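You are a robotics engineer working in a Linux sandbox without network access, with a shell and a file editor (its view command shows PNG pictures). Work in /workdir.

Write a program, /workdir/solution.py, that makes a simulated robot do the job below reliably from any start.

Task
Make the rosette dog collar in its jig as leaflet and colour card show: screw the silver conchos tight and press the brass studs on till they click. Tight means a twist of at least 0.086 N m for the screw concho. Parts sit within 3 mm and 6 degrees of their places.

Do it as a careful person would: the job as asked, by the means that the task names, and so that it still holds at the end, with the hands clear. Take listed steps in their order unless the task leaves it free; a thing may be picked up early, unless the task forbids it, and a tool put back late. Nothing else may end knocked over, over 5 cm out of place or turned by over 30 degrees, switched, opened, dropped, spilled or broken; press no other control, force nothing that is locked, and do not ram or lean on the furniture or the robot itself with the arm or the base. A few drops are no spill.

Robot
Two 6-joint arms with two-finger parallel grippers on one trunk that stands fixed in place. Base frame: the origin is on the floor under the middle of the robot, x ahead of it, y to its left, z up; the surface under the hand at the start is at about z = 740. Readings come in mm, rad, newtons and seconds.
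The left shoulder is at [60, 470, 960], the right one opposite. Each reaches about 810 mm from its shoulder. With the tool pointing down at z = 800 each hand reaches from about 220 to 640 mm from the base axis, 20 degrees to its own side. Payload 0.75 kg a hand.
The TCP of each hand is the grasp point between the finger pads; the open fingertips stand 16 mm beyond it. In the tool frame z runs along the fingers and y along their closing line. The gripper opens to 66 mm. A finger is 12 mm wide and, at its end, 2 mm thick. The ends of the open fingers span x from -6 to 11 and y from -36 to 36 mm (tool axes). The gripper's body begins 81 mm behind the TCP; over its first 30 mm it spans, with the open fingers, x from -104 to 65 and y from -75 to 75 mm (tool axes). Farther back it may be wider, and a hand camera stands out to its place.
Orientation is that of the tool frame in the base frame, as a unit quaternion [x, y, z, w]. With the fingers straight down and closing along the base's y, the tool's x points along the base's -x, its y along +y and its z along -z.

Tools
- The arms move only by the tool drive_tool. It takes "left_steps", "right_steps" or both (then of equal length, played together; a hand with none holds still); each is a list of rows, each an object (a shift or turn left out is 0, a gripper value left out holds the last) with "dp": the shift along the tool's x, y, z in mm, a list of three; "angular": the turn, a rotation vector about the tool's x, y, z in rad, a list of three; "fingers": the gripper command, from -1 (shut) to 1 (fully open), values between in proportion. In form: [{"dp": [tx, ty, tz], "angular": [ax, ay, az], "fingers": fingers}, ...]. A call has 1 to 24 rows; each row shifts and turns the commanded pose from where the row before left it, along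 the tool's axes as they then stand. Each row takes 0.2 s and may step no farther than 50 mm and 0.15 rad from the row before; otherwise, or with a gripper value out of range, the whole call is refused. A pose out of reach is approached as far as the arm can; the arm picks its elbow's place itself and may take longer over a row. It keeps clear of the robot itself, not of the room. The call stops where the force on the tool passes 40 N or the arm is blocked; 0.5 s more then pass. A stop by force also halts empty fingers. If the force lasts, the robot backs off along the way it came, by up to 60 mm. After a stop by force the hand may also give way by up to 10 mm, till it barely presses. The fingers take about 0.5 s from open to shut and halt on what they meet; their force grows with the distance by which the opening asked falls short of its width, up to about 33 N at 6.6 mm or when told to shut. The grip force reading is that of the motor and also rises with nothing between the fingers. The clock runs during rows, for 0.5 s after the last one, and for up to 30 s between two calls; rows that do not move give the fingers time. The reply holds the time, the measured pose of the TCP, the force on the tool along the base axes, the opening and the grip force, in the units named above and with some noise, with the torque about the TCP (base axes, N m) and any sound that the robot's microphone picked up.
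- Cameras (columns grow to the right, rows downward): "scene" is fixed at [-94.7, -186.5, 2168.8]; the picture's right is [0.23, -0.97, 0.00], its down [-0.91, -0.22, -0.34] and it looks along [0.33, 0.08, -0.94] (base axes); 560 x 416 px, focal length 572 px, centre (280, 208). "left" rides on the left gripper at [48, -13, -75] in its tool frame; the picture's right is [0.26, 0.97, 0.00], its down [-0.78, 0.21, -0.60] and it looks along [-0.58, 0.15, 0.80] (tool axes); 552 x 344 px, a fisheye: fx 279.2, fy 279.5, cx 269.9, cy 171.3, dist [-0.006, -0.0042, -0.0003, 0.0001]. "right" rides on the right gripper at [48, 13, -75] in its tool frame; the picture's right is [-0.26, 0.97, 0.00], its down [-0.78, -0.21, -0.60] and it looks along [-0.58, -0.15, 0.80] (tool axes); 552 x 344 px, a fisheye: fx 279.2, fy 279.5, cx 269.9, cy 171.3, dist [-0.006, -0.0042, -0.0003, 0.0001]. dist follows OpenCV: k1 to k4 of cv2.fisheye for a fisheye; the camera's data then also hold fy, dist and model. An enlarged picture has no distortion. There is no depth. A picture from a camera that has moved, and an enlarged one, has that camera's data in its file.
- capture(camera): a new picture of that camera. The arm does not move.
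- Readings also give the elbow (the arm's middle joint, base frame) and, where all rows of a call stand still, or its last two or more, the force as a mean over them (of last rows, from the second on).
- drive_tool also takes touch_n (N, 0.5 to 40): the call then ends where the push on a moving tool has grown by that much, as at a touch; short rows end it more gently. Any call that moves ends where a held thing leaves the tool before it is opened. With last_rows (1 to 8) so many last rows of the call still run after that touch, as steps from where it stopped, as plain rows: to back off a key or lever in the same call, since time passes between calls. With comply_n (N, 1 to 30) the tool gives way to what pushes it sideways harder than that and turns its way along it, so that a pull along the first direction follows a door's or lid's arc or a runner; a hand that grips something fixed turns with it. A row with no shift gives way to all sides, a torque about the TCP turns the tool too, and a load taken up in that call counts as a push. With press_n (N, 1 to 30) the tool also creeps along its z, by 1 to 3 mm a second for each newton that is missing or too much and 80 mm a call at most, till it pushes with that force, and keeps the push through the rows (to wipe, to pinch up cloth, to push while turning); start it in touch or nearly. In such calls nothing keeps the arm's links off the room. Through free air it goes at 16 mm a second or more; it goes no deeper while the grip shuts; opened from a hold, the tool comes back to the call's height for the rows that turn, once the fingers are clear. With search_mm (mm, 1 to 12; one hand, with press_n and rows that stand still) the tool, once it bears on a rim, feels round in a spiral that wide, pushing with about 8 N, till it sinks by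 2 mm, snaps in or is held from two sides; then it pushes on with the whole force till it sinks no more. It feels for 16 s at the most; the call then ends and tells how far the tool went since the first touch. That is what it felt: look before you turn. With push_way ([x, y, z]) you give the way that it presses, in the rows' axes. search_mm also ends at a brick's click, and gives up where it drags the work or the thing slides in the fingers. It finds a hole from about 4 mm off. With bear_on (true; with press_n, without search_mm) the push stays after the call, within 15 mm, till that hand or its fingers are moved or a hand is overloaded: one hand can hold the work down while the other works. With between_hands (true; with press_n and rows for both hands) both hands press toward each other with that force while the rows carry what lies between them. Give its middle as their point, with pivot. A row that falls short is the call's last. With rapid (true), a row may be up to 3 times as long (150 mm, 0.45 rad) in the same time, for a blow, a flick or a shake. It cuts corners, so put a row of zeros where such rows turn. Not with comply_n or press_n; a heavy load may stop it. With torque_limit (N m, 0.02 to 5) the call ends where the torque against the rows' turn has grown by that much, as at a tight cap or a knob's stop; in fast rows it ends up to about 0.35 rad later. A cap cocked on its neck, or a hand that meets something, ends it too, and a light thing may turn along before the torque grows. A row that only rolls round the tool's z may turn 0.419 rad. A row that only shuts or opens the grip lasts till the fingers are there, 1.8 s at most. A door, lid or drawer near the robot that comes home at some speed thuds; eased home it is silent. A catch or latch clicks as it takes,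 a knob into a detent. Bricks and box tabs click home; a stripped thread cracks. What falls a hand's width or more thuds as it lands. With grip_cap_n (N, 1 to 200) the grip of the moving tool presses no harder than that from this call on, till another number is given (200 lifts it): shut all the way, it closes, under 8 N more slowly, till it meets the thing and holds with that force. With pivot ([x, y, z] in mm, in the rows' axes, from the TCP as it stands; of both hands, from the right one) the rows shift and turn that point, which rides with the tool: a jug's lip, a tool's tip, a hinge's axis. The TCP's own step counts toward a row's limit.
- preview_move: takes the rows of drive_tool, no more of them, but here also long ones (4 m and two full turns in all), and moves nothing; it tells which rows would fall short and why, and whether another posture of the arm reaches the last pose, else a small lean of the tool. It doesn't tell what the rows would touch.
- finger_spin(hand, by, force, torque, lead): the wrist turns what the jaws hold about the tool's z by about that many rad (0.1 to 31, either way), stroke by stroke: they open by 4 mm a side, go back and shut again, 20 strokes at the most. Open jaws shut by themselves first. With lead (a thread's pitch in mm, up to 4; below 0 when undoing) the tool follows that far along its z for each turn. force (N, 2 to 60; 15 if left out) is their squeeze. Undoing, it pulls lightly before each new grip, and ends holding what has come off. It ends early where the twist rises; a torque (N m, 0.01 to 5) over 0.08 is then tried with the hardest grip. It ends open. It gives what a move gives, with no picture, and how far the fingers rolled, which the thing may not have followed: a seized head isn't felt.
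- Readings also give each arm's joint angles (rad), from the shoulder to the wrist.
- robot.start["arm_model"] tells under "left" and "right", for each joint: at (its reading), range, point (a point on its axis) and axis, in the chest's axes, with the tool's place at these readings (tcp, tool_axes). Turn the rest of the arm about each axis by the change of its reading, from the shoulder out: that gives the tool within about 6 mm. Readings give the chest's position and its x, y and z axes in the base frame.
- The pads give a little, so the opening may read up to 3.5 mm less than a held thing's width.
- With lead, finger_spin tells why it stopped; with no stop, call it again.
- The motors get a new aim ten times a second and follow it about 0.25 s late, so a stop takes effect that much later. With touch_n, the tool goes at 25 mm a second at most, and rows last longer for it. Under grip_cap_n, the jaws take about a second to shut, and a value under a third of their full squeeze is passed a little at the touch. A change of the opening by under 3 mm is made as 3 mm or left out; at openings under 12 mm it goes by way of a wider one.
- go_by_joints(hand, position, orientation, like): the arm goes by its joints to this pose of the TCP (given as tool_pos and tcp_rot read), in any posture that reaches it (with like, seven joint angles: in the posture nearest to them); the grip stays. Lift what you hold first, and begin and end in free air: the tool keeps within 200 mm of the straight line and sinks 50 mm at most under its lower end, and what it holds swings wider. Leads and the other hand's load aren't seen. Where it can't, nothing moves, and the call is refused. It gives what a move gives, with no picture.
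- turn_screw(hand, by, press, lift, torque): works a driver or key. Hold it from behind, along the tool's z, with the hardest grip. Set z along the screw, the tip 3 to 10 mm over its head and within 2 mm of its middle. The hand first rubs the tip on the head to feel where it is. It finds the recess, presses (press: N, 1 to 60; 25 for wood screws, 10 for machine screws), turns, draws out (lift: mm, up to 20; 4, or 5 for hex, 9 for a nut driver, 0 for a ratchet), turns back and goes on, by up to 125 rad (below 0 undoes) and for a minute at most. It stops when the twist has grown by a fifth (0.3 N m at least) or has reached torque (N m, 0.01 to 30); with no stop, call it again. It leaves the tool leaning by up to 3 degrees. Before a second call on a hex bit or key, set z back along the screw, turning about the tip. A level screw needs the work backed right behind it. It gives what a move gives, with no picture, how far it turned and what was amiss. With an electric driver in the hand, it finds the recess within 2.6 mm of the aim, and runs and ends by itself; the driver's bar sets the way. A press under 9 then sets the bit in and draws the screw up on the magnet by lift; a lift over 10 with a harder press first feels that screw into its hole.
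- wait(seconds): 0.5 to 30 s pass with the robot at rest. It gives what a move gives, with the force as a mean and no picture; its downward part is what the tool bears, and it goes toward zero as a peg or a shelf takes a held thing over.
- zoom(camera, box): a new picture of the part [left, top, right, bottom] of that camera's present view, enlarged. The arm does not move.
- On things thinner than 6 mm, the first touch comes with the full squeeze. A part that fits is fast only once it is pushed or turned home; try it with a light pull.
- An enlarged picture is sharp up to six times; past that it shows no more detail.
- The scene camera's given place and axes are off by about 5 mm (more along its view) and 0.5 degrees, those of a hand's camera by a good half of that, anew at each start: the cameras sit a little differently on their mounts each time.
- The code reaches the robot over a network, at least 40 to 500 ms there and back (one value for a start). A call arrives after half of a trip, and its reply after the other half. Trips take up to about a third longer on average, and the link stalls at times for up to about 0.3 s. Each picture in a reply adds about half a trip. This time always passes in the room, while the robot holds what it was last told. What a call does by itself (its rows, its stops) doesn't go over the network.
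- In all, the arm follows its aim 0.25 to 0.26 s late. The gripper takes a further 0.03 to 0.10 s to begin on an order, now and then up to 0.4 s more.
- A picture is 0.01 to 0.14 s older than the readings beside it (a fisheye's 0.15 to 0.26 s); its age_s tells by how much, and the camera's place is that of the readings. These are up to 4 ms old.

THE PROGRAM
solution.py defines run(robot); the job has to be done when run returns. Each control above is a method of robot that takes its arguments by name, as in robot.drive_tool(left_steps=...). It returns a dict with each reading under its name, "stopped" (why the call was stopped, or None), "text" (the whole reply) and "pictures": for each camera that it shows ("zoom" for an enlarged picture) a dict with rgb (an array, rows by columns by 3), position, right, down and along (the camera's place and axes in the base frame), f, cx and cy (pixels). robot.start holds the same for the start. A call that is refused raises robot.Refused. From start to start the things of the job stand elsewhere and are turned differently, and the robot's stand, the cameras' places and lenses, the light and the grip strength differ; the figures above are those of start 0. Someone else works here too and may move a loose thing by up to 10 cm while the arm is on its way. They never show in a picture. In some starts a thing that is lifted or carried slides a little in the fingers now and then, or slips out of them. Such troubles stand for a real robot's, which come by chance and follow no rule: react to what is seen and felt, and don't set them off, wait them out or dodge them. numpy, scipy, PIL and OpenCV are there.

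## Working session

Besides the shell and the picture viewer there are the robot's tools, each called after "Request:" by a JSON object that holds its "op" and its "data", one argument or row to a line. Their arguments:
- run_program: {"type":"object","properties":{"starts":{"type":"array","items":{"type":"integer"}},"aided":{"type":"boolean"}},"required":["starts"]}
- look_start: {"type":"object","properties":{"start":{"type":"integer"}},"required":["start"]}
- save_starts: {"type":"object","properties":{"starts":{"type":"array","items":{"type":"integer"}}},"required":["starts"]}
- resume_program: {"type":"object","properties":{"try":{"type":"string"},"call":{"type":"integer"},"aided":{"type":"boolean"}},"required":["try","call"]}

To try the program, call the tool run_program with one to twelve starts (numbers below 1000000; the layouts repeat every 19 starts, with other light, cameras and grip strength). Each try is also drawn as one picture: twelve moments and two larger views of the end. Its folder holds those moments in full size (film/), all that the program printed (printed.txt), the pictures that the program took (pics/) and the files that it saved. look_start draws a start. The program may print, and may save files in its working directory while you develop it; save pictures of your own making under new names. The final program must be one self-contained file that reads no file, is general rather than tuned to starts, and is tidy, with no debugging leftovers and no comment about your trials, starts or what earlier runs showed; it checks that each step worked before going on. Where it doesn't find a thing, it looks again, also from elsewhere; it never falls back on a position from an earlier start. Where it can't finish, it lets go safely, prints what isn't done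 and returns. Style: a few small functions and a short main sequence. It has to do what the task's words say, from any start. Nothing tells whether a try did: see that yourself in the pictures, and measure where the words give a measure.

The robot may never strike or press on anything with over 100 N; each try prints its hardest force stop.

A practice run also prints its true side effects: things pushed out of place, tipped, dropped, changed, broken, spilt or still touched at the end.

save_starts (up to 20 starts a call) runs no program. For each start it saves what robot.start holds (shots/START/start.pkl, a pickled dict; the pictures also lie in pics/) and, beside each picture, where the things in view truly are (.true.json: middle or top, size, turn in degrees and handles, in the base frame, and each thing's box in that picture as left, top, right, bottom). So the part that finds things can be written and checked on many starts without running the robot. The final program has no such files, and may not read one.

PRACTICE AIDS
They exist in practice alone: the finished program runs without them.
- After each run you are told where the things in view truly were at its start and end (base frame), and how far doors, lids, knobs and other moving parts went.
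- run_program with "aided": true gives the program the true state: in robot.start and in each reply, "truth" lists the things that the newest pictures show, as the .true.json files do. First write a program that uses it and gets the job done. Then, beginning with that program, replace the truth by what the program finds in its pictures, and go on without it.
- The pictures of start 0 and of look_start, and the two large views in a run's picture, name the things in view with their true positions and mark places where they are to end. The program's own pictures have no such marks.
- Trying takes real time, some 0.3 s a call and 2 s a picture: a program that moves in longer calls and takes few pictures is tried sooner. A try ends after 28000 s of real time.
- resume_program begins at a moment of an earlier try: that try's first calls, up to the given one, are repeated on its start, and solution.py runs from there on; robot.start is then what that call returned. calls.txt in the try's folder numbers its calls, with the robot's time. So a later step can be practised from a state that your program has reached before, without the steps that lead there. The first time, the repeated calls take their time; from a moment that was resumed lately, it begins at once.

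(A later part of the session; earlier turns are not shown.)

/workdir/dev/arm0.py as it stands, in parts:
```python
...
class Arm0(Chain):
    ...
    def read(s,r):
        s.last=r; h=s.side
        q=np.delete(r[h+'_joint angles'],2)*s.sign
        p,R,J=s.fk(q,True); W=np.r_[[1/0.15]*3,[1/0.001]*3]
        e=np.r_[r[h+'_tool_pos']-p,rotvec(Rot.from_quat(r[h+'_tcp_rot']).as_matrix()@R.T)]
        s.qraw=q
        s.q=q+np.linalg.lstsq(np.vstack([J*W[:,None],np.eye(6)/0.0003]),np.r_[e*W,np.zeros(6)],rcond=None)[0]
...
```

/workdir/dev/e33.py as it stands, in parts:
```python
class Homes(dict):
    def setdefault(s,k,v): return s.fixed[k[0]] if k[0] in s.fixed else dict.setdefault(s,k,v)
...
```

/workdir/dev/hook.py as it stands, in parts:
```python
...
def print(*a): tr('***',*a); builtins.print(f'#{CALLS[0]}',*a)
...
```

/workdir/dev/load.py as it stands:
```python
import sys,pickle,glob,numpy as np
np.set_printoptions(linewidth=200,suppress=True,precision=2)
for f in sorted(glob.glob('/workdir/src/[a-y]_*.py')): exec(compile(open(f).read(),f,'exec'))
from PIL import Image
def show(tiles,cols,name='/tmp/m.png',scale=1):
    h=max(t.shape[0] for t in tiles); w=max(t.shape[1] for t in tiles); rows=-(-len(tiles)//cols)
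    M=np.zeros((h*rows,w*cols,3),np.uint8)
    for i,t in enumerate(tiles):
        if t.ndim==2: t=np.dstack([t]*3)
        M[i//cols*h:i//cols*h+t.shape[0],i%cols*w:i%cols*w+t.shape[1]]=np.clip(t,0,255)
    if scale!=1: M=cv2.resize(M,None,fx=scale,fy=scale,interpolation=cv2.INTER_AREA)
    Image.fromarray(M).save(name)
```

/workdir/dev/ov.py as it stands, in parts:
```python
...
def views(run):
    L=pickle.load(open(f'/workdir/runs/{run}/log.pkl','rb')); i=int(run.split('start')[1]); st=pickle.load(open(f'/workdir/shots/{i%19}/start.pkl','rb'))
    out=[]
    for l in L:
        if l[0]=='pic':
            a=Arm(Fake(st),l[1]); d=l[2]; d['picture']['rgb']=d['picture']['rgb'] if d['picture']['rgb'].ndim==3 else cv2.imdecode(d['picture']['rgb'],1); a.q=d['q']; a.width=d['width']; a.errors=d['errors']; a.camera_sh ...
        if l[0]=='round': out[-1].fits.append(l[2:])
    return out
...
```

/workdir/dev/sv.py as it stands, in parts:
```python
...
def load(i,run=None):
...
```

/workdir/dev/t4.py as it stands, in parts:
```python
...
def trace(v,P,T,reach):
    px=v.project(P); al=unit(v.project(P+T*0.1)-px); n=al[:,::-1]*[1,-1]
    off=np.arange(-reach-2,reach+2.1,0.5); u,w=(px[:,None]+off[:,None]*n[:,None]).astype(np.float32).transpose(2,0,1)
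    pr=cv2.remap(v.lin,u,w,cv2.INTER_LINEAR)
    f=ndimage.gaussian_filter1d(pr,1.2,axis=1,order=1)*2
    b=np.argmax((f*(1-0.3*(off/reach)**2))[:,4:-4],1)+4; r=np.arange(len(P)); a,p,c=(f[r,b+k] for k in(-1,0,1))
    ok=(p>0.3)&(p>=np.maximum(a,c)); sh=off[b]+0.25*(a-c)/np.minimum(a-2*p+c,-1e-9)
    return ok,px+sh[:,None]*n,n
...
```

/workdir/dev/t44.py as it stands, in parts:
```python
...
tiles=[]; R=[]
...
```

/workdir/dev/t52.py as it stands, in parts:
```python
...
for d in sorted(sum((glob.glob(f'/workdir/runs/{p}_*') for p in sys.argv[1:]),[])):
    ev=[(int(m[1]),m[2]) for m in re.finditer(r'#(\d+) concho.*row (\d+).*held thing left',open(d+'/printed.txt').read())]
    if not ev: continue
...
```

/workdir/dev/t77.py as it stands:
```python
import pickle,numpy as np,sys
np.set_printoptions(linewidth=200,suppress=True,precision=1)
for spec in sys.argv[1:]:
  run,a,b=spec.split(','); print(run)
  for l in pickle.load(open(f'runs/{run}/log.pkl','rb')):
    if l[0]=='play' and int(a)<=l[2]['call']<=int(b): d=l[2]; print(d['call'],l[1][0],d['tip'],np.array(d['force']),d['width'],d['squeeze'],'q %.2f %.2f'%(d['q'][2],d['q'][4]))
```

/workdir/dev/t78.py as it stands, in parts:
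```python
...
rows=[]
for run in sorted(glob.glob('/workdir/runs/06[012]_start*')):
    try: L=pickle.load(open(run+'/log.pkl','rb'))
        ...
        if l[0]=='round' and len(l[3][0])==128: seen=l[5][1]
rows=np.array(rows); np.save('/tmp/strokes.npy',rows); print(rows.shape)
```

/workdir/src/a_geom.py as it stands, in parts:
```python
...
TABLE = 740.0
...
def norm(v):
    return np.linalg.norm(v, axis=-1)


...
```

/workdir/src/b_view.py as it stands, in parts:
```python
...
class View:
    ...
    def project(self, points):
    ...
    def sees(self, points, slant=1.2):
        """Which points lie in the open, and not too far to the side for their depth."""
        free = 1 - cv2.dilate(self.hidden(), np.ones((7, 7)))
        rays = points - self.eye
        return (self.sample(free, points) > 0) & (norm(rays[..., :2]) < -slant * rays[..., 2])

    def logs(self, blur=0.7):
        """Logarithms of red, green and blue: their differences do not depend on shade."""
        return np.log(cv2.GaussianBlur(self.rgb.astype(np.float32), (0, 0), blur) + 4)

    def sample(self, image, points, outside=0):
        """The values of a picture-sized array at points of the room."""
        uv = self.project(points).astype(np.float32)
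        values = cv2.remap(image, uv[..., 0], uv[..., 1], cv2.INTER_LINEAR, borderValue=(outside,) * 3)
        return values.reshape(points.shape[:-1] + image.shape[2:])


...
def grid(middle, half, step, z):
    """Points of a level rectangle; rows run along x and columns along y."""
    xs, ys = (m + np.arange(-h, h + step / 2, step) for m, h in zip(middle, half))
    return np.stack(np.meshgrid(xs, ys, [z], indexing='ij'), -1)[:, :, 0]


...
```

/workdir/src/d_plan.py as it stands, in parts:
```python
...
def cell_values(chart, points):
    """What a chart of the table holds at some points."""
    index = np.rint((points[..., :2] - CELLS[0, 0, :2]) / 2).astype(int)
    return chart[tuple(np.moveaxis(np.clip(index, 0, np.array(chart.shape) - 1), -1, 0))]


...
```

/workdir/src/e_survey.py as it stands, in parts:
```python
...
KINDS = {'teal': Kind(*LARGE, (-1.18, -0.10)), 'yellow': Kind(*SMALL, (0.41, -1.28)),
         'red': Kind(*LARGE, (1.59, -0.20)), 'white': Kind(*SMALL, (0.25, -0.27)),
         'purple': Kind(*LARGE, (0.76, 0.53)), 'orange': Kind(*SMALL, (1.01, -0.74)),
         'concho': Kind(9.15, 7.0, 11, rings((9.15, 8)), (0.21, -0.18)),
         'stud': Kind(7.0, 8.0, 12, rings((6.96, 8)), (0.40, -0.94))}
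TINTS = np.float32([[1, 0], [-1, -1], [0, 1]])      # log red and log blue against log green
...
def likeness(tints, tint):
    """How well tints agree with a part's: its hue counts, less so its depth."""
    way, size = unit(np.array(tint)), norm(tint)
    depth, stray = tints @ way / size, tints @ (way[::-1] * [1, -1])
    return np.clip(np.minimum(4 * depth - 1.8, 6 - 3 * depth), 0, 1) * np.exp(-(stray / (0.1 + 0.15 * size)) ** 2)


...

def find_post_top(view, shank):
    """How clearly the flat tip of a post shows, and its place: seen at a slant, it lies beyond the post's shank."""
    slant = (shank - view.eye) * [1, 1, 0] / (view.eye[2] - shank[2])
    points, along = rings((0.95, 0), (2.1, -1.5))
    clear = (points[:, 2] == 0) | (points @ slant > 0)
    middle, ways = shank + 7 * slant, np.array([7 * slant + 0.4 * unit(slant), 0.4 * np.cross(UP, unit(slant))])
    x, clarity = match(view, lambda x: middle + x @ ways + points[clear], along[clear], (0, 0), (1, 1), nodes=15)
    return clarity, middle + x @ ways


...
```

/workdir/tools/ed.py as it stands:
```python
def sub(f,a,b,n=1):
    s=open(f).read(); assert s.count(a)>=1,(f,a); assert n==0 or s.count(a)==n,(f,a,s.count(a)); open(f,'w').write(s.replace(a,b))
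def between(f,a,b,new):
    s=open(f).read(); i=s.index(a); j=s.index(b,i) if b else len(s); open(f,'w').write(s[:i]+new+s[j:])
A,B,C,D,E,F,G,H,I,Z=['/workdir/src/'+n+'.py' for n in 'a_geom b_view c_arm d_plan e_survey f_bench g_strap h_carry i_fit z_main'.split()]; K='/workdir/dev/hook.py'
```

View /workdir/runs/065_start150/film.png

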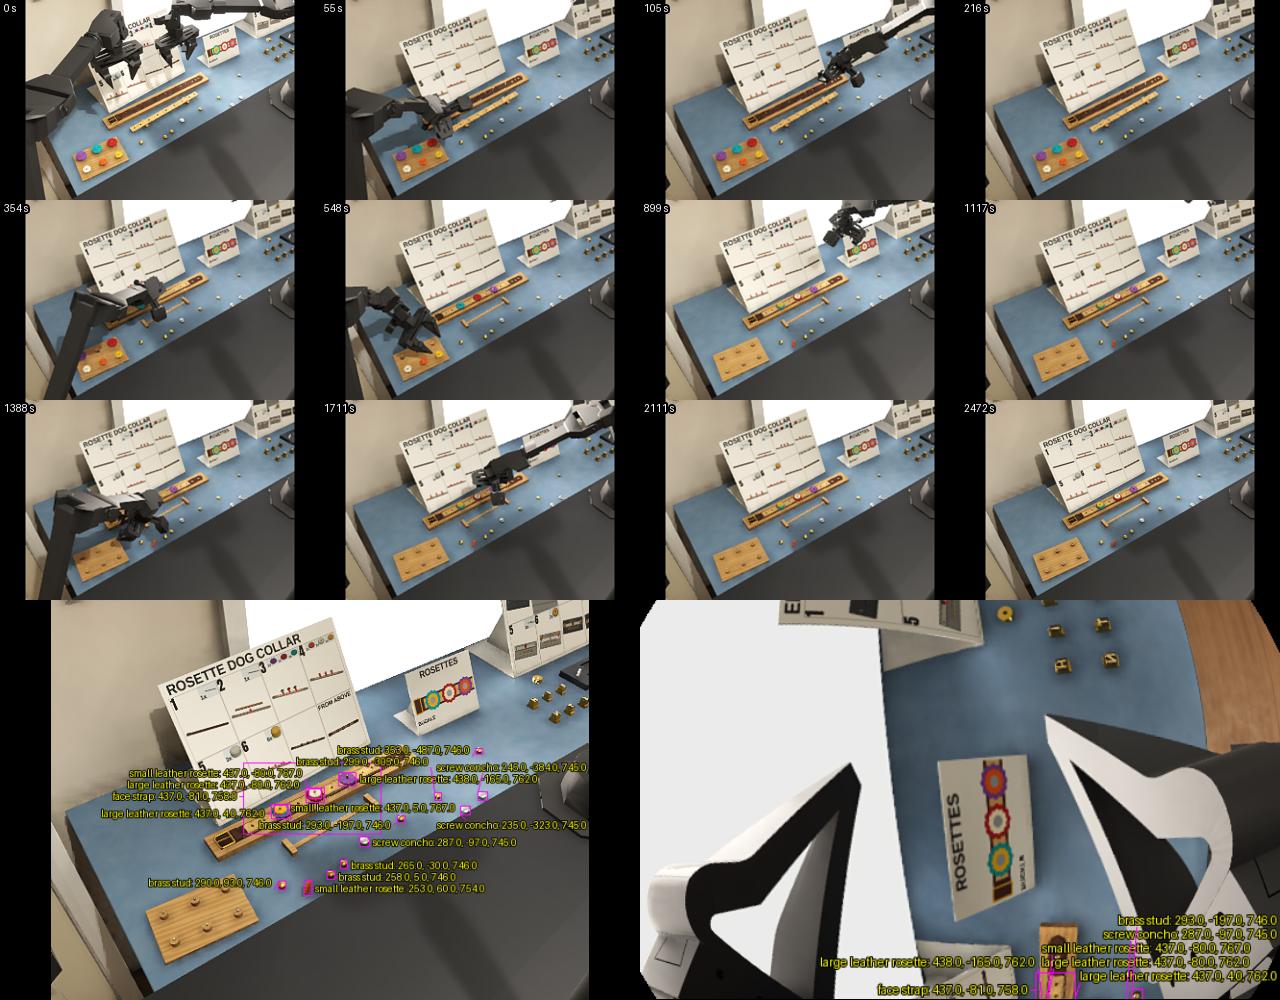

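```bash
cd /workdir; sed -i 's/06\[012\]_start/065_start/; s/strokes.npy/strokes2.npy/' dev/t78.py; python3 dev/t78.py; python3 - <<'EOF'
import numpy as np,re
np.set_printoptions(linewidth=220,suppress=True,precision=1)
r=np.load('/tmp/strokes2.npy')
for k,n in zip(range(3,9),'ahead side foot-tip mvx mvy mvz'.split()): print(n,np.percentile(r[:,k],[0,0.1,1,10,50,90,99,99.9,100]))
ov=8+r[:,5]-0.7*abs(r[:,3]); print('overlap',np.percentile(ov,[0,0.1,1,10,50,90])); print(r[r[:,9]<17.3])
T=open('runs/065_start149/trace.txt').read().split('\n')
num=lambda s:[float(x) for x in re.findall(r'-?\d+\.?\d*',s)]
P=[(int(a.split()[0][1:]),*num(a.split('[')[1])[:3]) for a in T if 'sight concho zoom' in a][1::2]
P=np.array(P)
for a,b in((353,566),(619,870),(926,1265)):
    s=P[(P[:,0]>=a)&(P[:,0]<=b)]; print(a,len(s)); d=(s[:,1:]-s[0,1:])[::2]; print(d[:,0]);print(d[:,1]);print(d[:,2])
EOF
awk -F'[# ]' '$2>=870 && $2<=935' runs/065_start149/trace.txt | grep -v petals | cut -c1-120; grep -c STRAIGHTEN runs/065_*/trace.txt | cut -d_ -f2 | tr '\n' ' '
```

```text
(2241, 13)
ahead [-1.7 -1.6 -1.2 -0.7 -0.   0.7  1.3  1.6  1.7]
side [-1.6 -1.4 -1.1 -0.6  0.   0.7  1.2  1.6  1.6]
foot-tip [-5.4 -4.8 -4.2 -3.6 -2.9 -2.2 -1.6 -1.2 -1.1]
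mvx [-4.4 -4.2 -3.5 -0.9  0.1  1.5  3.5  4.1  4.7]
mvy [-1.7 -1.1 -0.7 -0.   0.8  1.9  3.2  3.8  4. ]
mvz [-2.3 -1.7 -1.2 -0.6  0.1  0.8  1.2  1.4  1.5]
overlap [2.4 2.6 3.3 4.1 4.8 5.5]
[]
353 70
[ 0.   0.1 -0.2 -0.3 -0.1 -0.  -0.5 -0.  -0.1 -0.2 -0.1 -0.2 -0.2  0.   0.1 -0.2 -0.1 -0.1 -0.2 -0.2 -0.2 -0.  -0.  -0.5  0.  -0.1 -1.1 -0.  -0.1 -0.2 -0.6 -1.3  0.  -0.3 -0.3]
[0.  0.3 0.2 0.4 0.3 0.6 0.3 0.2 0.1 0.3 0.3 0.4 0.4 0.2 0.4 0.8 0.6 0.4 0.5 0.2 0.4 0.3 0.4 0.2 0.5 0.5 0.7 0.4 0.3 0.7 0.8 0.5 0.1 0.3 0.9]
[ 0.  -1.1 -1.  -1.1 -1.3 -1.4 -1.6 -1.4 -1.7 -1.7 -2.  -2.2 -2.2 -2.2 -2.3 -2.4 -2.7 -2.9 -2.9 -2.8 -3.3 -3.2 -3.6 -3.4 -3.6 -3.7 -3.8 -4.  -4.1 -4.1 -4.1 -4.6 -4.7 -4.6 -4.8]
619 72
[ 0.  -0.2 -2.1 -0.7 -0.8 -1.2 -0.2 -0.4 -1.1  0.2 -0.3 -0.2  1.3  1.1 -0.8 -0.3 -0.3  0.6  1.5 -0.2 -1.4 -0.6 -2.  -1.8 -0.1 -0.8 -0.6  1.2  1.2 -1.   0.8  0.6 -0.1 -1.1  1.   2. ]
[ 0.  -0.7  0.  -0.3  0.   0.  -0.2  0.   0.1 -0.6 -0.3 -0.5 -0.8 -0.2  0.  -0.  -0.3 -0.8 -0.6 -0.4  0.1 -0.6  0.1 -0.1 -0.6  0.3 -0.7 -0.8 -0.5 -0.3 -0.9 -0.1 -0.  -0.2 -0.5 -1.2]
[ 0.   0.5  0.   0.6  0.4  0.1  0.3  0.  -0.1 -0.4 -0.3 -0.5 -0.3 -0.9 -0.7 -1.  -1.2 -1.1 -1.6 -1.4 -1.5 -1.5 -1.8 -2.  -1.9 -2.2 -2.  -2.4 -2.6 -2.4 -2.2 -2.5 -2.9 -2.8 -2.9 -2.9]
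926 78
[ 0.  -0.8 -0.4 -0.4  0.9  0.2 -0.2 -0.8 -0.3  0.2  1.  -0.8  0.2 -0.2 -2.1 -2.6 -2.4 -1.6 -0.4 -1.2 -0.   0.2  0.2 -1.2 -1.5 -0.8 -0.6 -2.   0.4 -0.8 -1.   0.4  0.  -1.3  0.1  0.1  0.9 -2.2 -1.2]
[ 0.  -1.  -0.  -0.1 -0.4 -0.2 -0.4 -0.2 -1.  -0.8 -0.9 -0.5 -0.7 -0.8 -0.8 -0.2 -0.7 -0.3 -0.6 -0.8 -0.9 -0.7 -2.4 -0.4 -0.7 -0.4 -0.2 -0.5 -0.2 -0.5 -0.3 -1.5 -0.7 -0.5 -0.2 -0.2 -0.8 -0.2 -0.7]
[ 0.   0.2 -0.2 -0.   0.1 -0.1 -0.5 -0.3 -0.8 -0.7 -0.8 -1.2 -1.3 -1.1 -1.6 -1.3 -1.8 -1.6 -1.5 -2.  -2.  -2.  -1.7 -2.4 -2.8 -2.6 -2.9 -3.  -2.8 -2.9 -3.1 -3.6 -3.2 -3.3 -3.7 -3.7 -3.6 -4.1 -4.3]
#870 sight concho zoom [491.22  19.77 772.12] d [ 0.54  0.28 -0.11] yaw 20.6 c 0.90
#870 sight concho zoom [491.22  19.78 772.12] d [0.   0.01 0.  ] yaw 20.6 c 0.90
#870 ===== concho on post 7 t 1838 cpu 275
#877 sight concho fish [ 459.39 -329.88  739.89] d [ 0.13 -0.37 -0.11] yaw 0.0 c 0.58
#882 sight purple zoom [486.38 -65.87 758.08] d [ 1.24 -2.04 -1.92] yaw 25.0 c 0.77
#882 level 6 right h -18 l 35 [ 1.24 -2.04 -1.92]
#882 post [485.82 -65.82 771.48] d [-0.56  0.05  0.  ] c 0.77
#885 sight concho fish [ 457.6  -327.25  739.88] d [-0.54  0.14 -0.12] yaw 0.0 c 0.58
#889 sight concho zoom [ 459.52 -330.32  736.52] d [ 1.92 -3.07 -3.36] yaw 1.9 c 0.91
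#891 settle right 2 calls [0.13 0.66 1.38] 0.2 deg q2 1.73
#893 lower by 4.4 in 2 [-0.8   0.35  0.18]
#901 sight concho zoom [485.16 -65.39 783.25] d [-0.25  0.54  0.18] yaw 11.2 c 0.74
#904 settle right 3 calls [ 0.16 -0.15  0.17] 0.2 deg q2 1.16
#909 lower by 7.7 in 5 [0.71 0.6  2.63]
#911 sight concho zoom [486.2  -65.54 773.04] d [-0.98 -0.12  0.78] yaw 15.0 c 0.76
#911 caught False
#912 RUB 1.2 [ 0.1  -0.01  0.93]
#915 lower by 2.9 in 3 [2.25 0.38 2.89]
#917 sight concho zoom [488.14 -65.88 773.03] d [-0.    0.02  0.74] yaw 15.0 c 0.73
#917 caught True
#923 sight purple zoom [488.96 -65.4  759.09] d [ 3.82 -1.57 -0.91] yaw 25.0 c 0.52
#923 level 6 right h -21 l 35 [ 3.82 -1.57 -0.91]
#923 sight concho zoom [487.35 -65.19 773.03] d [-1.61  0.21  3.04] yaw 18.8 c 0.94
#923 sight concho zoom [487.33 -65.19 773.03] d [-0.02  0.    0.  ] yaw 18.8 c 0.93
#926 sight purple zoom [489.56 -65.88 759.  ] d [ 4.42 -2.05 -1.  ] yaw 25.0 c 0.42
#926 level 6 right h 12 l 35 [ 4.42 -2.05 -1.  ]
#926 sight concho zoom [488.   -65.62 773.12] d [-1.57  0.26  3.22] yaw 18.8 c 0.95
#926 sight concho zoom [488.01 -65.61 773.12] d [ 0.01  0.01 -0.  ] yaw 18.8 c 0.94
#926 COLLAR off by [0. 0. 0.] 2.6
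#928 settle right 1 calls [-0.55  0.03 -0.28] 0.4 deg q2 1.49
#931 sight concho zoom [488.31 -66.15 773.61] d [ 0.3  -0.54  0.5 ] yaw 13.1 c 0.90
#931 sight concho zoom [488.31 -66.15 773.61] d [-0. -0.  0.] yaw 13.1 c 0.90
#934 sight concho zoom [487.17 -66.66 773.3 ] d [-1.13 -0.51 -0.32] yaw 1.9 c 0.93
#934 sight concho zoom [487.17 -66.66 773.3 ] d [-0.  0. -0.] yaw 1.9 c 0.92
start144/trace.txt:1 start146/trace.txt:9 start147/trace.txt:5 start148/trace.txt:3 start149/trace.txt:8 start150/trace.txt:0 start151/trace.txt:4 start155/trace.txt:5 start160/trace.txt:10 start162/trace.txt:12 start164/trace.txt:14 start173/trace.txt:6 
```

```bash
cd /workdir; awk -F'[# ]' '$2>=566 && $2<=630' runs/065_start149/trace.txt | grep -v petals | cut -c1-120; python3 dev/t77.py 065_start149,598,650 | cut -c1-110
```

```text
#566 sight concho zoom [487.11 105.05 769.6 ] d [-0.2  -0.28  0.  ] yaw 9.4 c 0.91
#566 sight concho zoom [487.11 105.05 769.6 ] d [-0. -0.  0.] yaw 9.4 c 0.91
#566 ===== concho on post 5 t 1200 cpu 178
#572 sight concho fish [ 451.76 -275.76  739.86] d [ 0.37 -0.76 -0.14] yaw 0.0 c 0.62
#576 sight red zoom [483.93  17.71 757.25] d [-1.21 -3.47 -2.75] yaw 0.0 c 0.74
#576 level 4 right h 12 l 35 [-1.21 -3.47 -2.75]
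#576 post [483.53  17.89 770.65] d [-0.4   0.18  0.  ] c 0.66
#580 sight concho fish [ 451.7  -275.97  739.88] d [-0.06 -0.21 -0.12] yaw 0.0 c 0.63
#583 sight concho zoom [ 451.03 -275.47  736.95] d [-0.67  0.5  -2.93] yaw 5.6 c 0.89
#584 settle right 1 calls [ 0.19 -0.46  0.72] 0.2 deg q2 1.87
#586 lower by 3.7 in 2 [0.06 0.01 0.52]
#592 sight concho zoom [485.45  17.78 779.39] d [ 0.95  0.67 -0.61] yaw 15.0 c 0.76
#599 settle right 7 calls [-1.86 -0.5  -0.74] 0.4 deg q2 1.06
#604 lower by 6.8 in 5 [1.3  1.46 3.77]
#606 sight concho zoom [485.85  19.04 772.96] d [ 0.31 -0.45  0.32] yaw 18.8 c 0.61
#606 caught True
#615 sight red zoom [489.78  20.54 761.55] d [ 4.64 -0.63  1.55] yaw 0.0 c 0.60
#615 level 4 left h -30 l 35 [ 4.64 -0.63  1.55]
#615 sight concho zoom [488.01  21.37 775.1 ] d [-1.77  0.84  2.65] yaw 11.2 c 0.96
#615 sight concho zoom [488.01  21.37 775.1 ] d [-0. -0.  0.] yaw 11.2 c 0.96
#619 sight red zoom [490.61  19.88 761.69] d [ 5.47 -1.29  1.69] yaw 0.0 c 0.60
#619 level 4 left h 3 l 35 [ 5.47 -1.29  1.69]
#619 sight concho zoom [488.7   20.72 775.1 ] d [-1.91  0.84  2.51] yaw 11.2 c 0.95
#619 sight concho zoom [488.7   20.72 775.1 ] d [-0. -0.  0.] yaw 11.2 c 0.95
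#619 COLLAR off by [0. 0. 0.] 2.6
#622 settle left 2 calls [-0.23  0.46  0.72] 0.1 deg q2 1.07
#625 sight concho zoom [488.44  20.54 775.66] d [-0.26 -0.18  0.56] yaw 1.9 c 0.90
#625 sight concho zoom [488.44  20.54 775.66] d [-0. -0.  0.] yaw 1.9 c 0.91
#628 sight concho zoom [488.51  20.05 775.59] d [ 0.07 -0.49 -0.06] yaw 13.1 c 0.89
#628 sight concho zoom [488.51  20.05 775.59] d [-0.   -0.01 -0.  ] yaw 13.1 c 0.89
065_start149
598 r [481.4  16.1 777.5] [-10.1 -15.6   1.6] 18.1 25.1 q 1.06 0.75
599 r [481.   16.8 778.5] [-11.1 -15.4   0.9] 18.1 25.2 q 1.06 0.76
600 r [482.9  18.7 776.6] [-7.  -9.   3.9] 18.1 24.7 q 1.05 0.75
601 r [484.   18.4 775.6] [-5.6 -4.8  5.8] 18.1 25.4 q 1.05 0.75
602 r [483.9  18.4 775.6] [ -9.5 -12.7   4.7] 18.1 25.3 q 1.05 0.75
603 r [484.2  18.7 775.5] [-7.4 -8.9  6.5] 18.1 25.1 q 1.05 0.74
604 r [484.2  18.7 775.6] [-1.9 -1.4  9.3] 18.1 25.3 q 1.05 0.74
605 r [485.   18.8 775.8] [10.5 16.4 -5.2] 18.1 25.5 q 1.12 0.63
607 r [485.1  18.7 775.5] [ -7.5 -14.2   2.5] 18.1 24.2 q 1.03 0.76
608 r [484.2  22.5 777.9] [-10.7 -15.4   2.3] 27.2 0.0 q 1.02 0.76
609 r [484.7  23.1 797.9] [ 4.8  5.8 -6.4] 27.2 0.0 q 1.01 0.80
611 r [ 428.5 -564.8 1098.3] [10.2 -1.2  4.2] 27.2 0.0 q 1.75 1.20
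613 l [490.9   6.2 797.9] [-8.3 11.1  3.2] 51.9 0.0 q 1.29 0.53
614 l [490.2   6.3 791.6] [-5.5  7.1  4. ] 51.9 0.0 q 1.28 0.53
616 l [490.1   7.4 794. ] [-0.5  2.1 -7.6] 51.9 0.1 q 1.28 0.54
617 l [498.4  11.8 797.5] [-12.5  17.6   2.5] 51.9 0.1 q 0.95 1.00
618 l [497.6  12.2 792. ] [-5.3  8.1  2.5] 51.9 0.0 q 0.97 0.98
620 l [498.1  12.6 791.7] [-1.2  2.4  2. ] 29.8 0.0 q 0.97 0.98
621 l [489.7  22.1 779.4] [-11.2  15.3   2.3] 29.8 0.1 q 1.06 0.93
622 l [488.5  21.2 778.8] [-11.3  14.7   3.4] 29.8 0.1 q 1.07 0.92
623 l [488.6  21.8 778.3] [ 10.4 -14.1  -6.7] 18.1 24.9 q 1.37 0.45
624 l [488.2  21.1 777.6] [-10.5  16.6   3.6] 30.0 0.0 q 1.07 0.92
626 l [489.   20.9 777.6] [  8.4 -11.5  -6.2] 18.1 25.3 q 1.36 0.46
627 l [488.8  20.1 777.4] [-11.   16.1   3.4] 30.0 0.1 q 1.06 0.92
629 l [488.4  21.  777.1] [ 11.1 -13.4  -7.8] 18.1 25.4 q 1.37 0.45
630 l [488.5  20.  778.5] [-10.8  16.2   2.9] 30.0 0.1 q 1.06 0.92
632 l [486.5  21.7 777.8] [ 10.2 -14.4  -7.8] 18.2 24.5 q 1.38 0.45
633 l [486.9  20.  776.8] [-10.6  15.7   2.2] 30.2 0.1 q 1.07 0.92
635 l [488.5  20.8 776.7] [  9.1 -12.4  -6. ] 18.1 25.2 q 1.36 0.46
636 l [486.2  20.4 778.6] [-10.   15.7   3.1] 30.0 0.0 q 1.08 0.92
638 l [490.   18.4 778.4] [-11.3  16.4   2.3] 30.0 0.1 q 1.04 0.94
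639 l [489.7  19.3 777.5] [-9.  10.5  3.2] 30.0 0.0 q 1.06 0.92
640 l [488.1  19.8 779.5] [-10.9  15.4   3.1] 30.0 0.0 q 1.05 0.94
641 l [488.5  21.4 779. ] [ 10.3 -14.   -7.5] 17.9 25.1 q 1.37 0.46
642 l [487.6  20.2 778.7] [-11.   16.5   3.3] 29.8 0.0 q 1.07 0.93
644 l [487.5  22.1 778.4] [ 10.6 -13.4  -6.8] 18.1 25.0 q 1.37 0.46
645 l [487.8  19.1 777.5] [-10.9  16.4   3.1] 30.0 0.0 q 1.06 0.92
647 l [488.3  21.4 777.9] [-11.3  15.7   3. ] 30.0 0.1 q 1.07 0.92
648 l [487.2  21.8 777.4] [ 10.  -13.4  -7.3] 18.1 25.1 q 1.37 0.45
649 l [487.8  19.6 778.2] [-10.3  16.    3.7] 30.0 0.1 q 1.06 0.92
```

```bash
cd /workdir; for f in runs/04[5-9]_*/printed.txt runs/05[2-9]_*/printed.txt runs/06[0-25]_*/printed.txt; do grep -H -i "left the tool\|slipped\|not in the fingers" $f | sed 's/runs\///; s/\/printed.txt//; s/; the commanded.*//' | cut -c1-130; done; ls -d runs/04[5-9]_* runs/05[2-9]_* runs/06[0-25]_* | wc -l; cat runs/04[5-9]_*/printed.txt runs/05[2-9]_*/printed.txt runs/06[0-25]_*/printed.txt | grep -v "^#*[0-9]* *t [0-9]\|is done\|Not done" | sed 's/^#[0-9]* //; s/^[^:]*: //; s/[0-9]\+/N/g; s/teal\|red\|purple\|yellow\|white\|orange/ROS/' | cut -c1-70 | sort | uniq -c | sort -rn | head -30
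```

```text
046_start45:#197 large purple rosette: stopped in row 3 (right hand): the held thing left the tool
046_start45:#971 concho on post 7: stopped in row 13 (right hand): the held thing left the tool
049_start56:#490 concho on post 3: stopped in row 12 (left hand): the held thing left the tool
049_start57:#1063 concho on post 7: stopped in row 13 (right hand): the held thing left the tool
049_start58:#451 concho on post 3: stopped in row 19 (left hand): the held thing left the tool
049_start61:#76 face strap: stopped in row 1 (left hand): the held thing left the tool
049_start61:#498 concho on post 3: stopped in row 15 (left hand): the held thing left the tool
049_start61:#908 concho on post 7: stopped in row 13 (right hand): the held thing left the tool
053_start88:#661 concho on post 5: stopped in row 5 (right hand): the held thing left the tool
054_start88:#100 face strap: stopped in row 4 (left hand): the held thing left the tool
055_start88:#77 face strap: stopped in row 4 (left hand): the held thing left the tool
057_start100:#1439 stud on post 4: stopped in row 3 (left hand): the held thing left the tool
058_start100:#325 stud on post 8: the stud part is not in the fingers
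059_start108:#572 stud on post 9: the stud part is not in the fingers
059_start108:#590 stud on post 9: the stud part is not in the fingers
060_start114:#82 face strap: stopped in row 4 (right hand): the held thing left the tool
061_start125:#84 face strap: stopped in row 4 (left hand): the held thing left the tool
061_start126:#657 concho on post 3: stopped in row 9 (left hand): the held thing left the tool
061_start126:#1605 stud on post 6: the stud part has slipped
062_start136:#1056 concho on post 5: stopped in row 4 (right hand): the held thing left the tool
062_start157:#824 concho on post 5: stopped in row 11 (right hand): the held thing left the tool
065_start150:#345 small orange rosette: stopped in row 5 (right hand): the held thing left the tool
136
     53 the stud on post N does not click
     23 the leather does not show at post N
     21 the part does not find its post
     15 the concho part is not where it was
     14 the stud part is not where it was
     14 no loose ROS part is to be seen
     13 the stud part has moved
     12 the concho part does not show on post N
     11 the stud sat crooked on post N
     10 the ROS part is not where it was
     10 no loose concho part is to be seen
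      9 stopped in row N (right hand): the held thing left the tool; the comma
      9 stopped in row N (left hand): the held thing left the tool; the comman
      9 no hand reaches a stud part
      6 no hand can turn a concho on post N
      5 no loose stud part is to be seen
      4 what lies there is no concho part
      4 the stud part does not show on post N
      4 the concho part has moved
      4 the collar had shifted in the jig
      4 stopped in row N (right hand): the force on the tool passed its limit 
      4 a pose was out of reach
      3 the stud part is not in the fingers
      3 the concho on post N does not get tight
      3 the ROS rosette does not lie flat
      2 the stud part is out of reach
      2 the strap is not to be seen
      2 the collar does not show in the jig
      2 the ROS part has moved
      2 the ROS part does not show between the fingers
```

```bash
cd /workdir; python3 - <<'EOF'
import glob,re,numpy as np
np.set_printoptions(linewidth=220,suppress=True,precision=2)
num=lambda s:[float(x) for x in re.findall(r'-?\d+\.?\d*',s)]
R=[]
for f in sorted(glob.glob('runs/06[0125]_start*/trace.txt')):
    T=open(f).read().split('\n'); o=[num(a.split('[')[1])[:3] for a in T if 'COLLAR off' in a and a.endswith('1.7')]
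    lv=[]
    if len(o)>=2: R.append((int(f.split('start')[1].split('/')[0]),len(o),*o[-2],*o[-1],o[-2][0]-o[-1][0]))
R=np.array(R); print(len(R)); print(R[np.argsort(-abs(R[:,-1]))][:8]); print(np.percentile(R[:,2:],[0,10,50,90,100],axis=0))
# depth repeatability of the strap/rosette level in the same posture
D=[]
for f in sorted(glob.glob('runs/06[0125]_start*/trace.txt')):
    S={}
    for a in open(f):
        if ' level ' in a: S.setdefault(tuple(a.split('[')[0].split()[2:]),[]).append(num(a.split('[')[1]))
    D+=[(int(k[0]) in(2,4,6),*np.subtract(v[-1],v[0])) for k,v in S.items() if len(v)>1]
D=np.array(D)
for j in(0,1): print(j,(D[:,0]==j).sum(),np.percentile(D[D[:,0]==j][:,3],[0,2,10,50,90,98,100]))
EOF
```

```text
43
[[149.     8.    -1.38  -0.71  -2.3    0.31  -0.41  -4.6   -1.69]
 [115.     2.     0.56   0.28  -4.93  -0.18   0.62  -4.78   0.74]
 [121.     2.    -0.16  -0.36  -4.63   0.51  -0.44  -5.38  -0.67]
 [118.     2.     0.54  -0.18  -5.5   -0.06  -0.31  -4.44   0.6 ]
 [120.     2.    -0.1   -0.31  -4.82  -0.67  -0.21  -1.81   0.57]
 [157.     4.    -0.26   0.33  -4.27   0.27   0.35  -5.42  -0.53]
 [155.     4.     0.06   0.4   -5.7    0.56   0.44  -6.82  -0.5 ]
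 [135.     4.    -0.16  -0.01  -5.46   0.21  -0.46  -6.16  -0.37]]
[[-1.38 -0.95 -6.64 -1.01 -0.71 -7.67 -1.69]
 [-0.62 -0.58 -5.69 -0.6  -0.51 -6.41 -0.37]
 [-0.18 -0.13 -4.82 -0.18 -0.23 -5.08 -0.03]
 [ 0.45  0.47 -3.58  0.5   0.55 -2.44  0.25]
 [ 0.57  0.89 -2.14  0.82  0.92 -1.81  0.74]]
0 27 [-0.6  -0.44 -0.3   0.    0.3   1.9   3.3 ]
1 117 [-3.39 -2.   -0.97 -0.17  0.32  0.81  0.88]
```

```bash
cd /workdir; grep " level " runs/065_start149/trace.txt | cut -c1-70 | head -24; python3 dev/t77.py 065_start149,556,570 | cut -c1-100; grep -h " post \[" runs/065_start149/trace.txt | head -12 | cut -c1-80
```

```text
#109 level 2 left h 21 l 35 [1.8 0.  0. ]
#144 level 4 left h -6 l 35 [1.1 0.  0.3]
#179 level 6 left h -30 l 42 [0.9  0.01 1.2 ]
#217 level 2 left h 24 l 35 [ 2.74 -1.43 -0.47]
#252 level 4 left h -6 l 35 [ 1.28 -1.5   0.34]
#289 level 6 left h -36 l 35 [-0.38 -0.19  1.58]
#323 level 2 left h 0 l 35 [ 0.22  0.26 -0.88]
#350 level 2 left h -3 l 35 [ 0.63 -0.69 -1.14]
#353 level 2 left h 30 l 35 [ 2.2  -1.51 -0.13]
#576 level 4 right h 12 l 35 [-1.21 -3.47 -2.75]
#615 level 4 left h -30 l 35 [ 4.64 -0.63  1.55]
#619 level 4 left h 3 l 35 [ 5.47 -1.29  1.69]
#882 level 6 right h -18 l 35 [ 1.24 -2.04 -1.92]
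#923 level 6 right h -21 l 35 [ 3.82 -1.57 -0.91]
#926 level 6 right h 12 l 35 [ 4.42 -2.05 -1.  ]
#1272 level 2 left h 18 l 35 [ 9.25 -1.12  1.64]
#1281 level 2 left h 18 l 35 [ 5.23 -1.67  1.39]
#1288 level 6 right h -9 l 35 [-0.75 -1.78 -1.67]
#1296 level 0 left h 45 l 35 [ 6.39 -0.    1.8 ]
#1329 level 0 left h 36 l 35 [ 9.58 -0.02  2.1 ]
#1343 level 1 left h 33 l 35 [8.74 0.03 2.4 ]
#1375 level 1 left h 27 l 35 [9.29 0.01 2.4 ]
#1402 level 3 left h -81 l 35 [7.06 0.01 2.1 ]
#1435 level 3 left h 6 l 35 [ 8.6  -0.01  2.4 ]
065_start149
556 l [487.3 105.2 772.3] [-7.6  9.   3. ] 30.0 0.1 q 1.18 1.11
558 l [485.6 106.  771.6] [  8.9 -11.9  -7.5] 17.9 25.0 q 1.57 0.60
559 l [487.3 104.3 773.4] [-10.1  13.5   2.3] 29.8 0.0 q 1.18 1.11
561 l [485.9 105.9 772. ] [  8.  -10.1  -7.3] 17.9 24.3 q 1.56 0.61
562 l [486.6 104.2 773.4] [-10.2  13.8   2.7] 29.8 0.0 q 1.18 1.11
564 l [485.8 105.9 774.3] [ 5.  -9.  -3.1] 17.9 24.6 q 1.56 0.62
565 l [487.3 105.  773.3] [-10.6  15.    2.7] 29.8 0.1 q 1.18 1.11
567 l [487.9 104.6 799.3] [ 6.1 -6.7 -6.1] 29.8 0.0 q 1.17 1.15
569 l [ 430.3  570.2 1102.4] [10.9  0.5  6.5] 29.8 0.1 q 1.76 1.20
#58 post [486.8  105.41 773.4 ] d [ 1.66 -0.76  0.  ] c 0.73
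#65 post [483.46 -65.64 773.4 ] d [-1.68 -1.81  0.  ] c 0.76
#109 post [486.65 105.24 773.4 ] d [-0.29 -0.93  0.  ] c 0.75
#144 post [485.74  20.13 773.7 ] d [-0.5  -1.04  0.  ] c 0.71
#179 post [485.62 -65.2  774.6 ] d [-0.42 -1.38  0.  ] c 0.76
#217 post [487.49 104.93 772.93] d [-0.39  0.19  0.  ] c 0.83
#252 post [486.37  20.18 773.74] d [-0.06  0.5   0.  ] c 0.80
#289 post [484.77 -64.53 774.98] d [ 0.01 -0.52  0.  ] c 0.84
#323 post [485.74 105.89 772.52] d [ 0.38 -0.54  0.  ] c 0.79
#576 post [483.53  17.89 770.65] d [-0.4   0.18  0.  ] c 0.66
#882 post [485.82 -65.82 771.48] d [-0.56  0.05  0.  ] c 0.77
#1296 post [490.92 171.58 766.2 ] d [-0.61 -1.59  0.  ] c 0.79
```

```bash
cd /workdir; python3 - <<'EOF'
exec(open('tools/ed.py').read())
sub(E,'''def find_post_top(view, shank):''','''def find_blot(view, name, free):
    """The largest patch of a part's colour at free places, in whatever shape: its area, middle and thin way."""
    kind = KINDS[name]
    points = grid(view.eye[:2], (120, 120), 1.0, TABLE + kind.radius)
    colour = likeness(view.sample(view.logs(0.5), points) @ TINTS - view.arm.table_tint, kind.tint)
    labels, _ = ndimage.label((colour > 0.2) & view.sees(points) & free(points))
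    blot = points[labels == np.bincount(labels.ravel(), minlength=2)[1:].argmax() + 1]
    if len(blot) < 4 * kind.radius:
        return 0, None, None
    return len(blot), blot.mean(0), np.linalg.svd(blot - blot.mean(0), full_matrices=False)[2][1]


def find_post_top(view, shank):''')
EOF
cat > dev/t80.py <<'EOF'
import sys; sys.argv=['x']; exec(open('/workdir/dev/ov.py').read().split("if __name__")[0])
import gzip,glob
run='065_start150'; f=sorted(glob.glob(f'/workdir/runs/{run}/state*.pkl'),key=lambda s:int(s.split('state')[1][:-4]))[-2]
st=pickle.load(gzip.open(f)); bare=st['bench']['bare']; print(f,st['name'])
V=[v for v in views(run) if 345<v.call<406 and v.fisheye]
er=ndimage.binary_erosion(bare,iterations=5); tiles=[]
for v in V:
    out=[]
    for name in ('orange','yellow','white','red','teal','purple'):
        a,m,w=find_blot(v,name,lambda p:cell_values(er,p))
        if a: out.append((name,a,m[:2].round(),w[:2].round(1)))
    print(v.call,v.eye.round(),out)
    if norm(v.eye[:2]-[253,60])<170:
        u=v.project(np.array([250,58,753.])).astype(int); im=np.pad(v.rgb,((60,60),(60,60),(0,0)))[u[1]:u[1]+120,u[0]:u[0]+120]
        if im.shape[:2]==(120,120): tiles.append(cv2.resize(im,(300,300)))
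show(tiles,5)
EOF
python3 dev/t80.py 2>&1 | sed 's/array//g' | cut -c1-230
```

```text
/workdir/runs/065_start150/state301.pkl small orange rosette
351 [277.  73. 923.] [('orange', 187, ([250.,  58.]), ([-0.8, -0.6]))]
357 [278. -59. 922.] [('orange', 141, ([250.,  54.]), ([-0.9, -0.5]))]
362 [276. 214. 923.] []
364 [419.  86. 923.] []
369 [421. -71. 924.] []
374 [417. 226. 923.] []
379 [ 277. -200.  923.] []
384 [276. 354. 923.] []
389 [ 421. -212.  924.] []
394 [417. 365. 923.] []
399 [ 277. -340.  924.] []
401 [ 420. -352.  924.] []
403 [ 278. -479.  923.] []
405 [ 418. -492.  922.] [('orange', 69, ([ 533., -400.]), ([ 0.3, -1. ])), ('yellow', 85, ([ 531., -396.]), ([ 0.4, -0.9])), ('white', 137, ([ 527., -392.]), ([ 0.4, -0.9]))]
```

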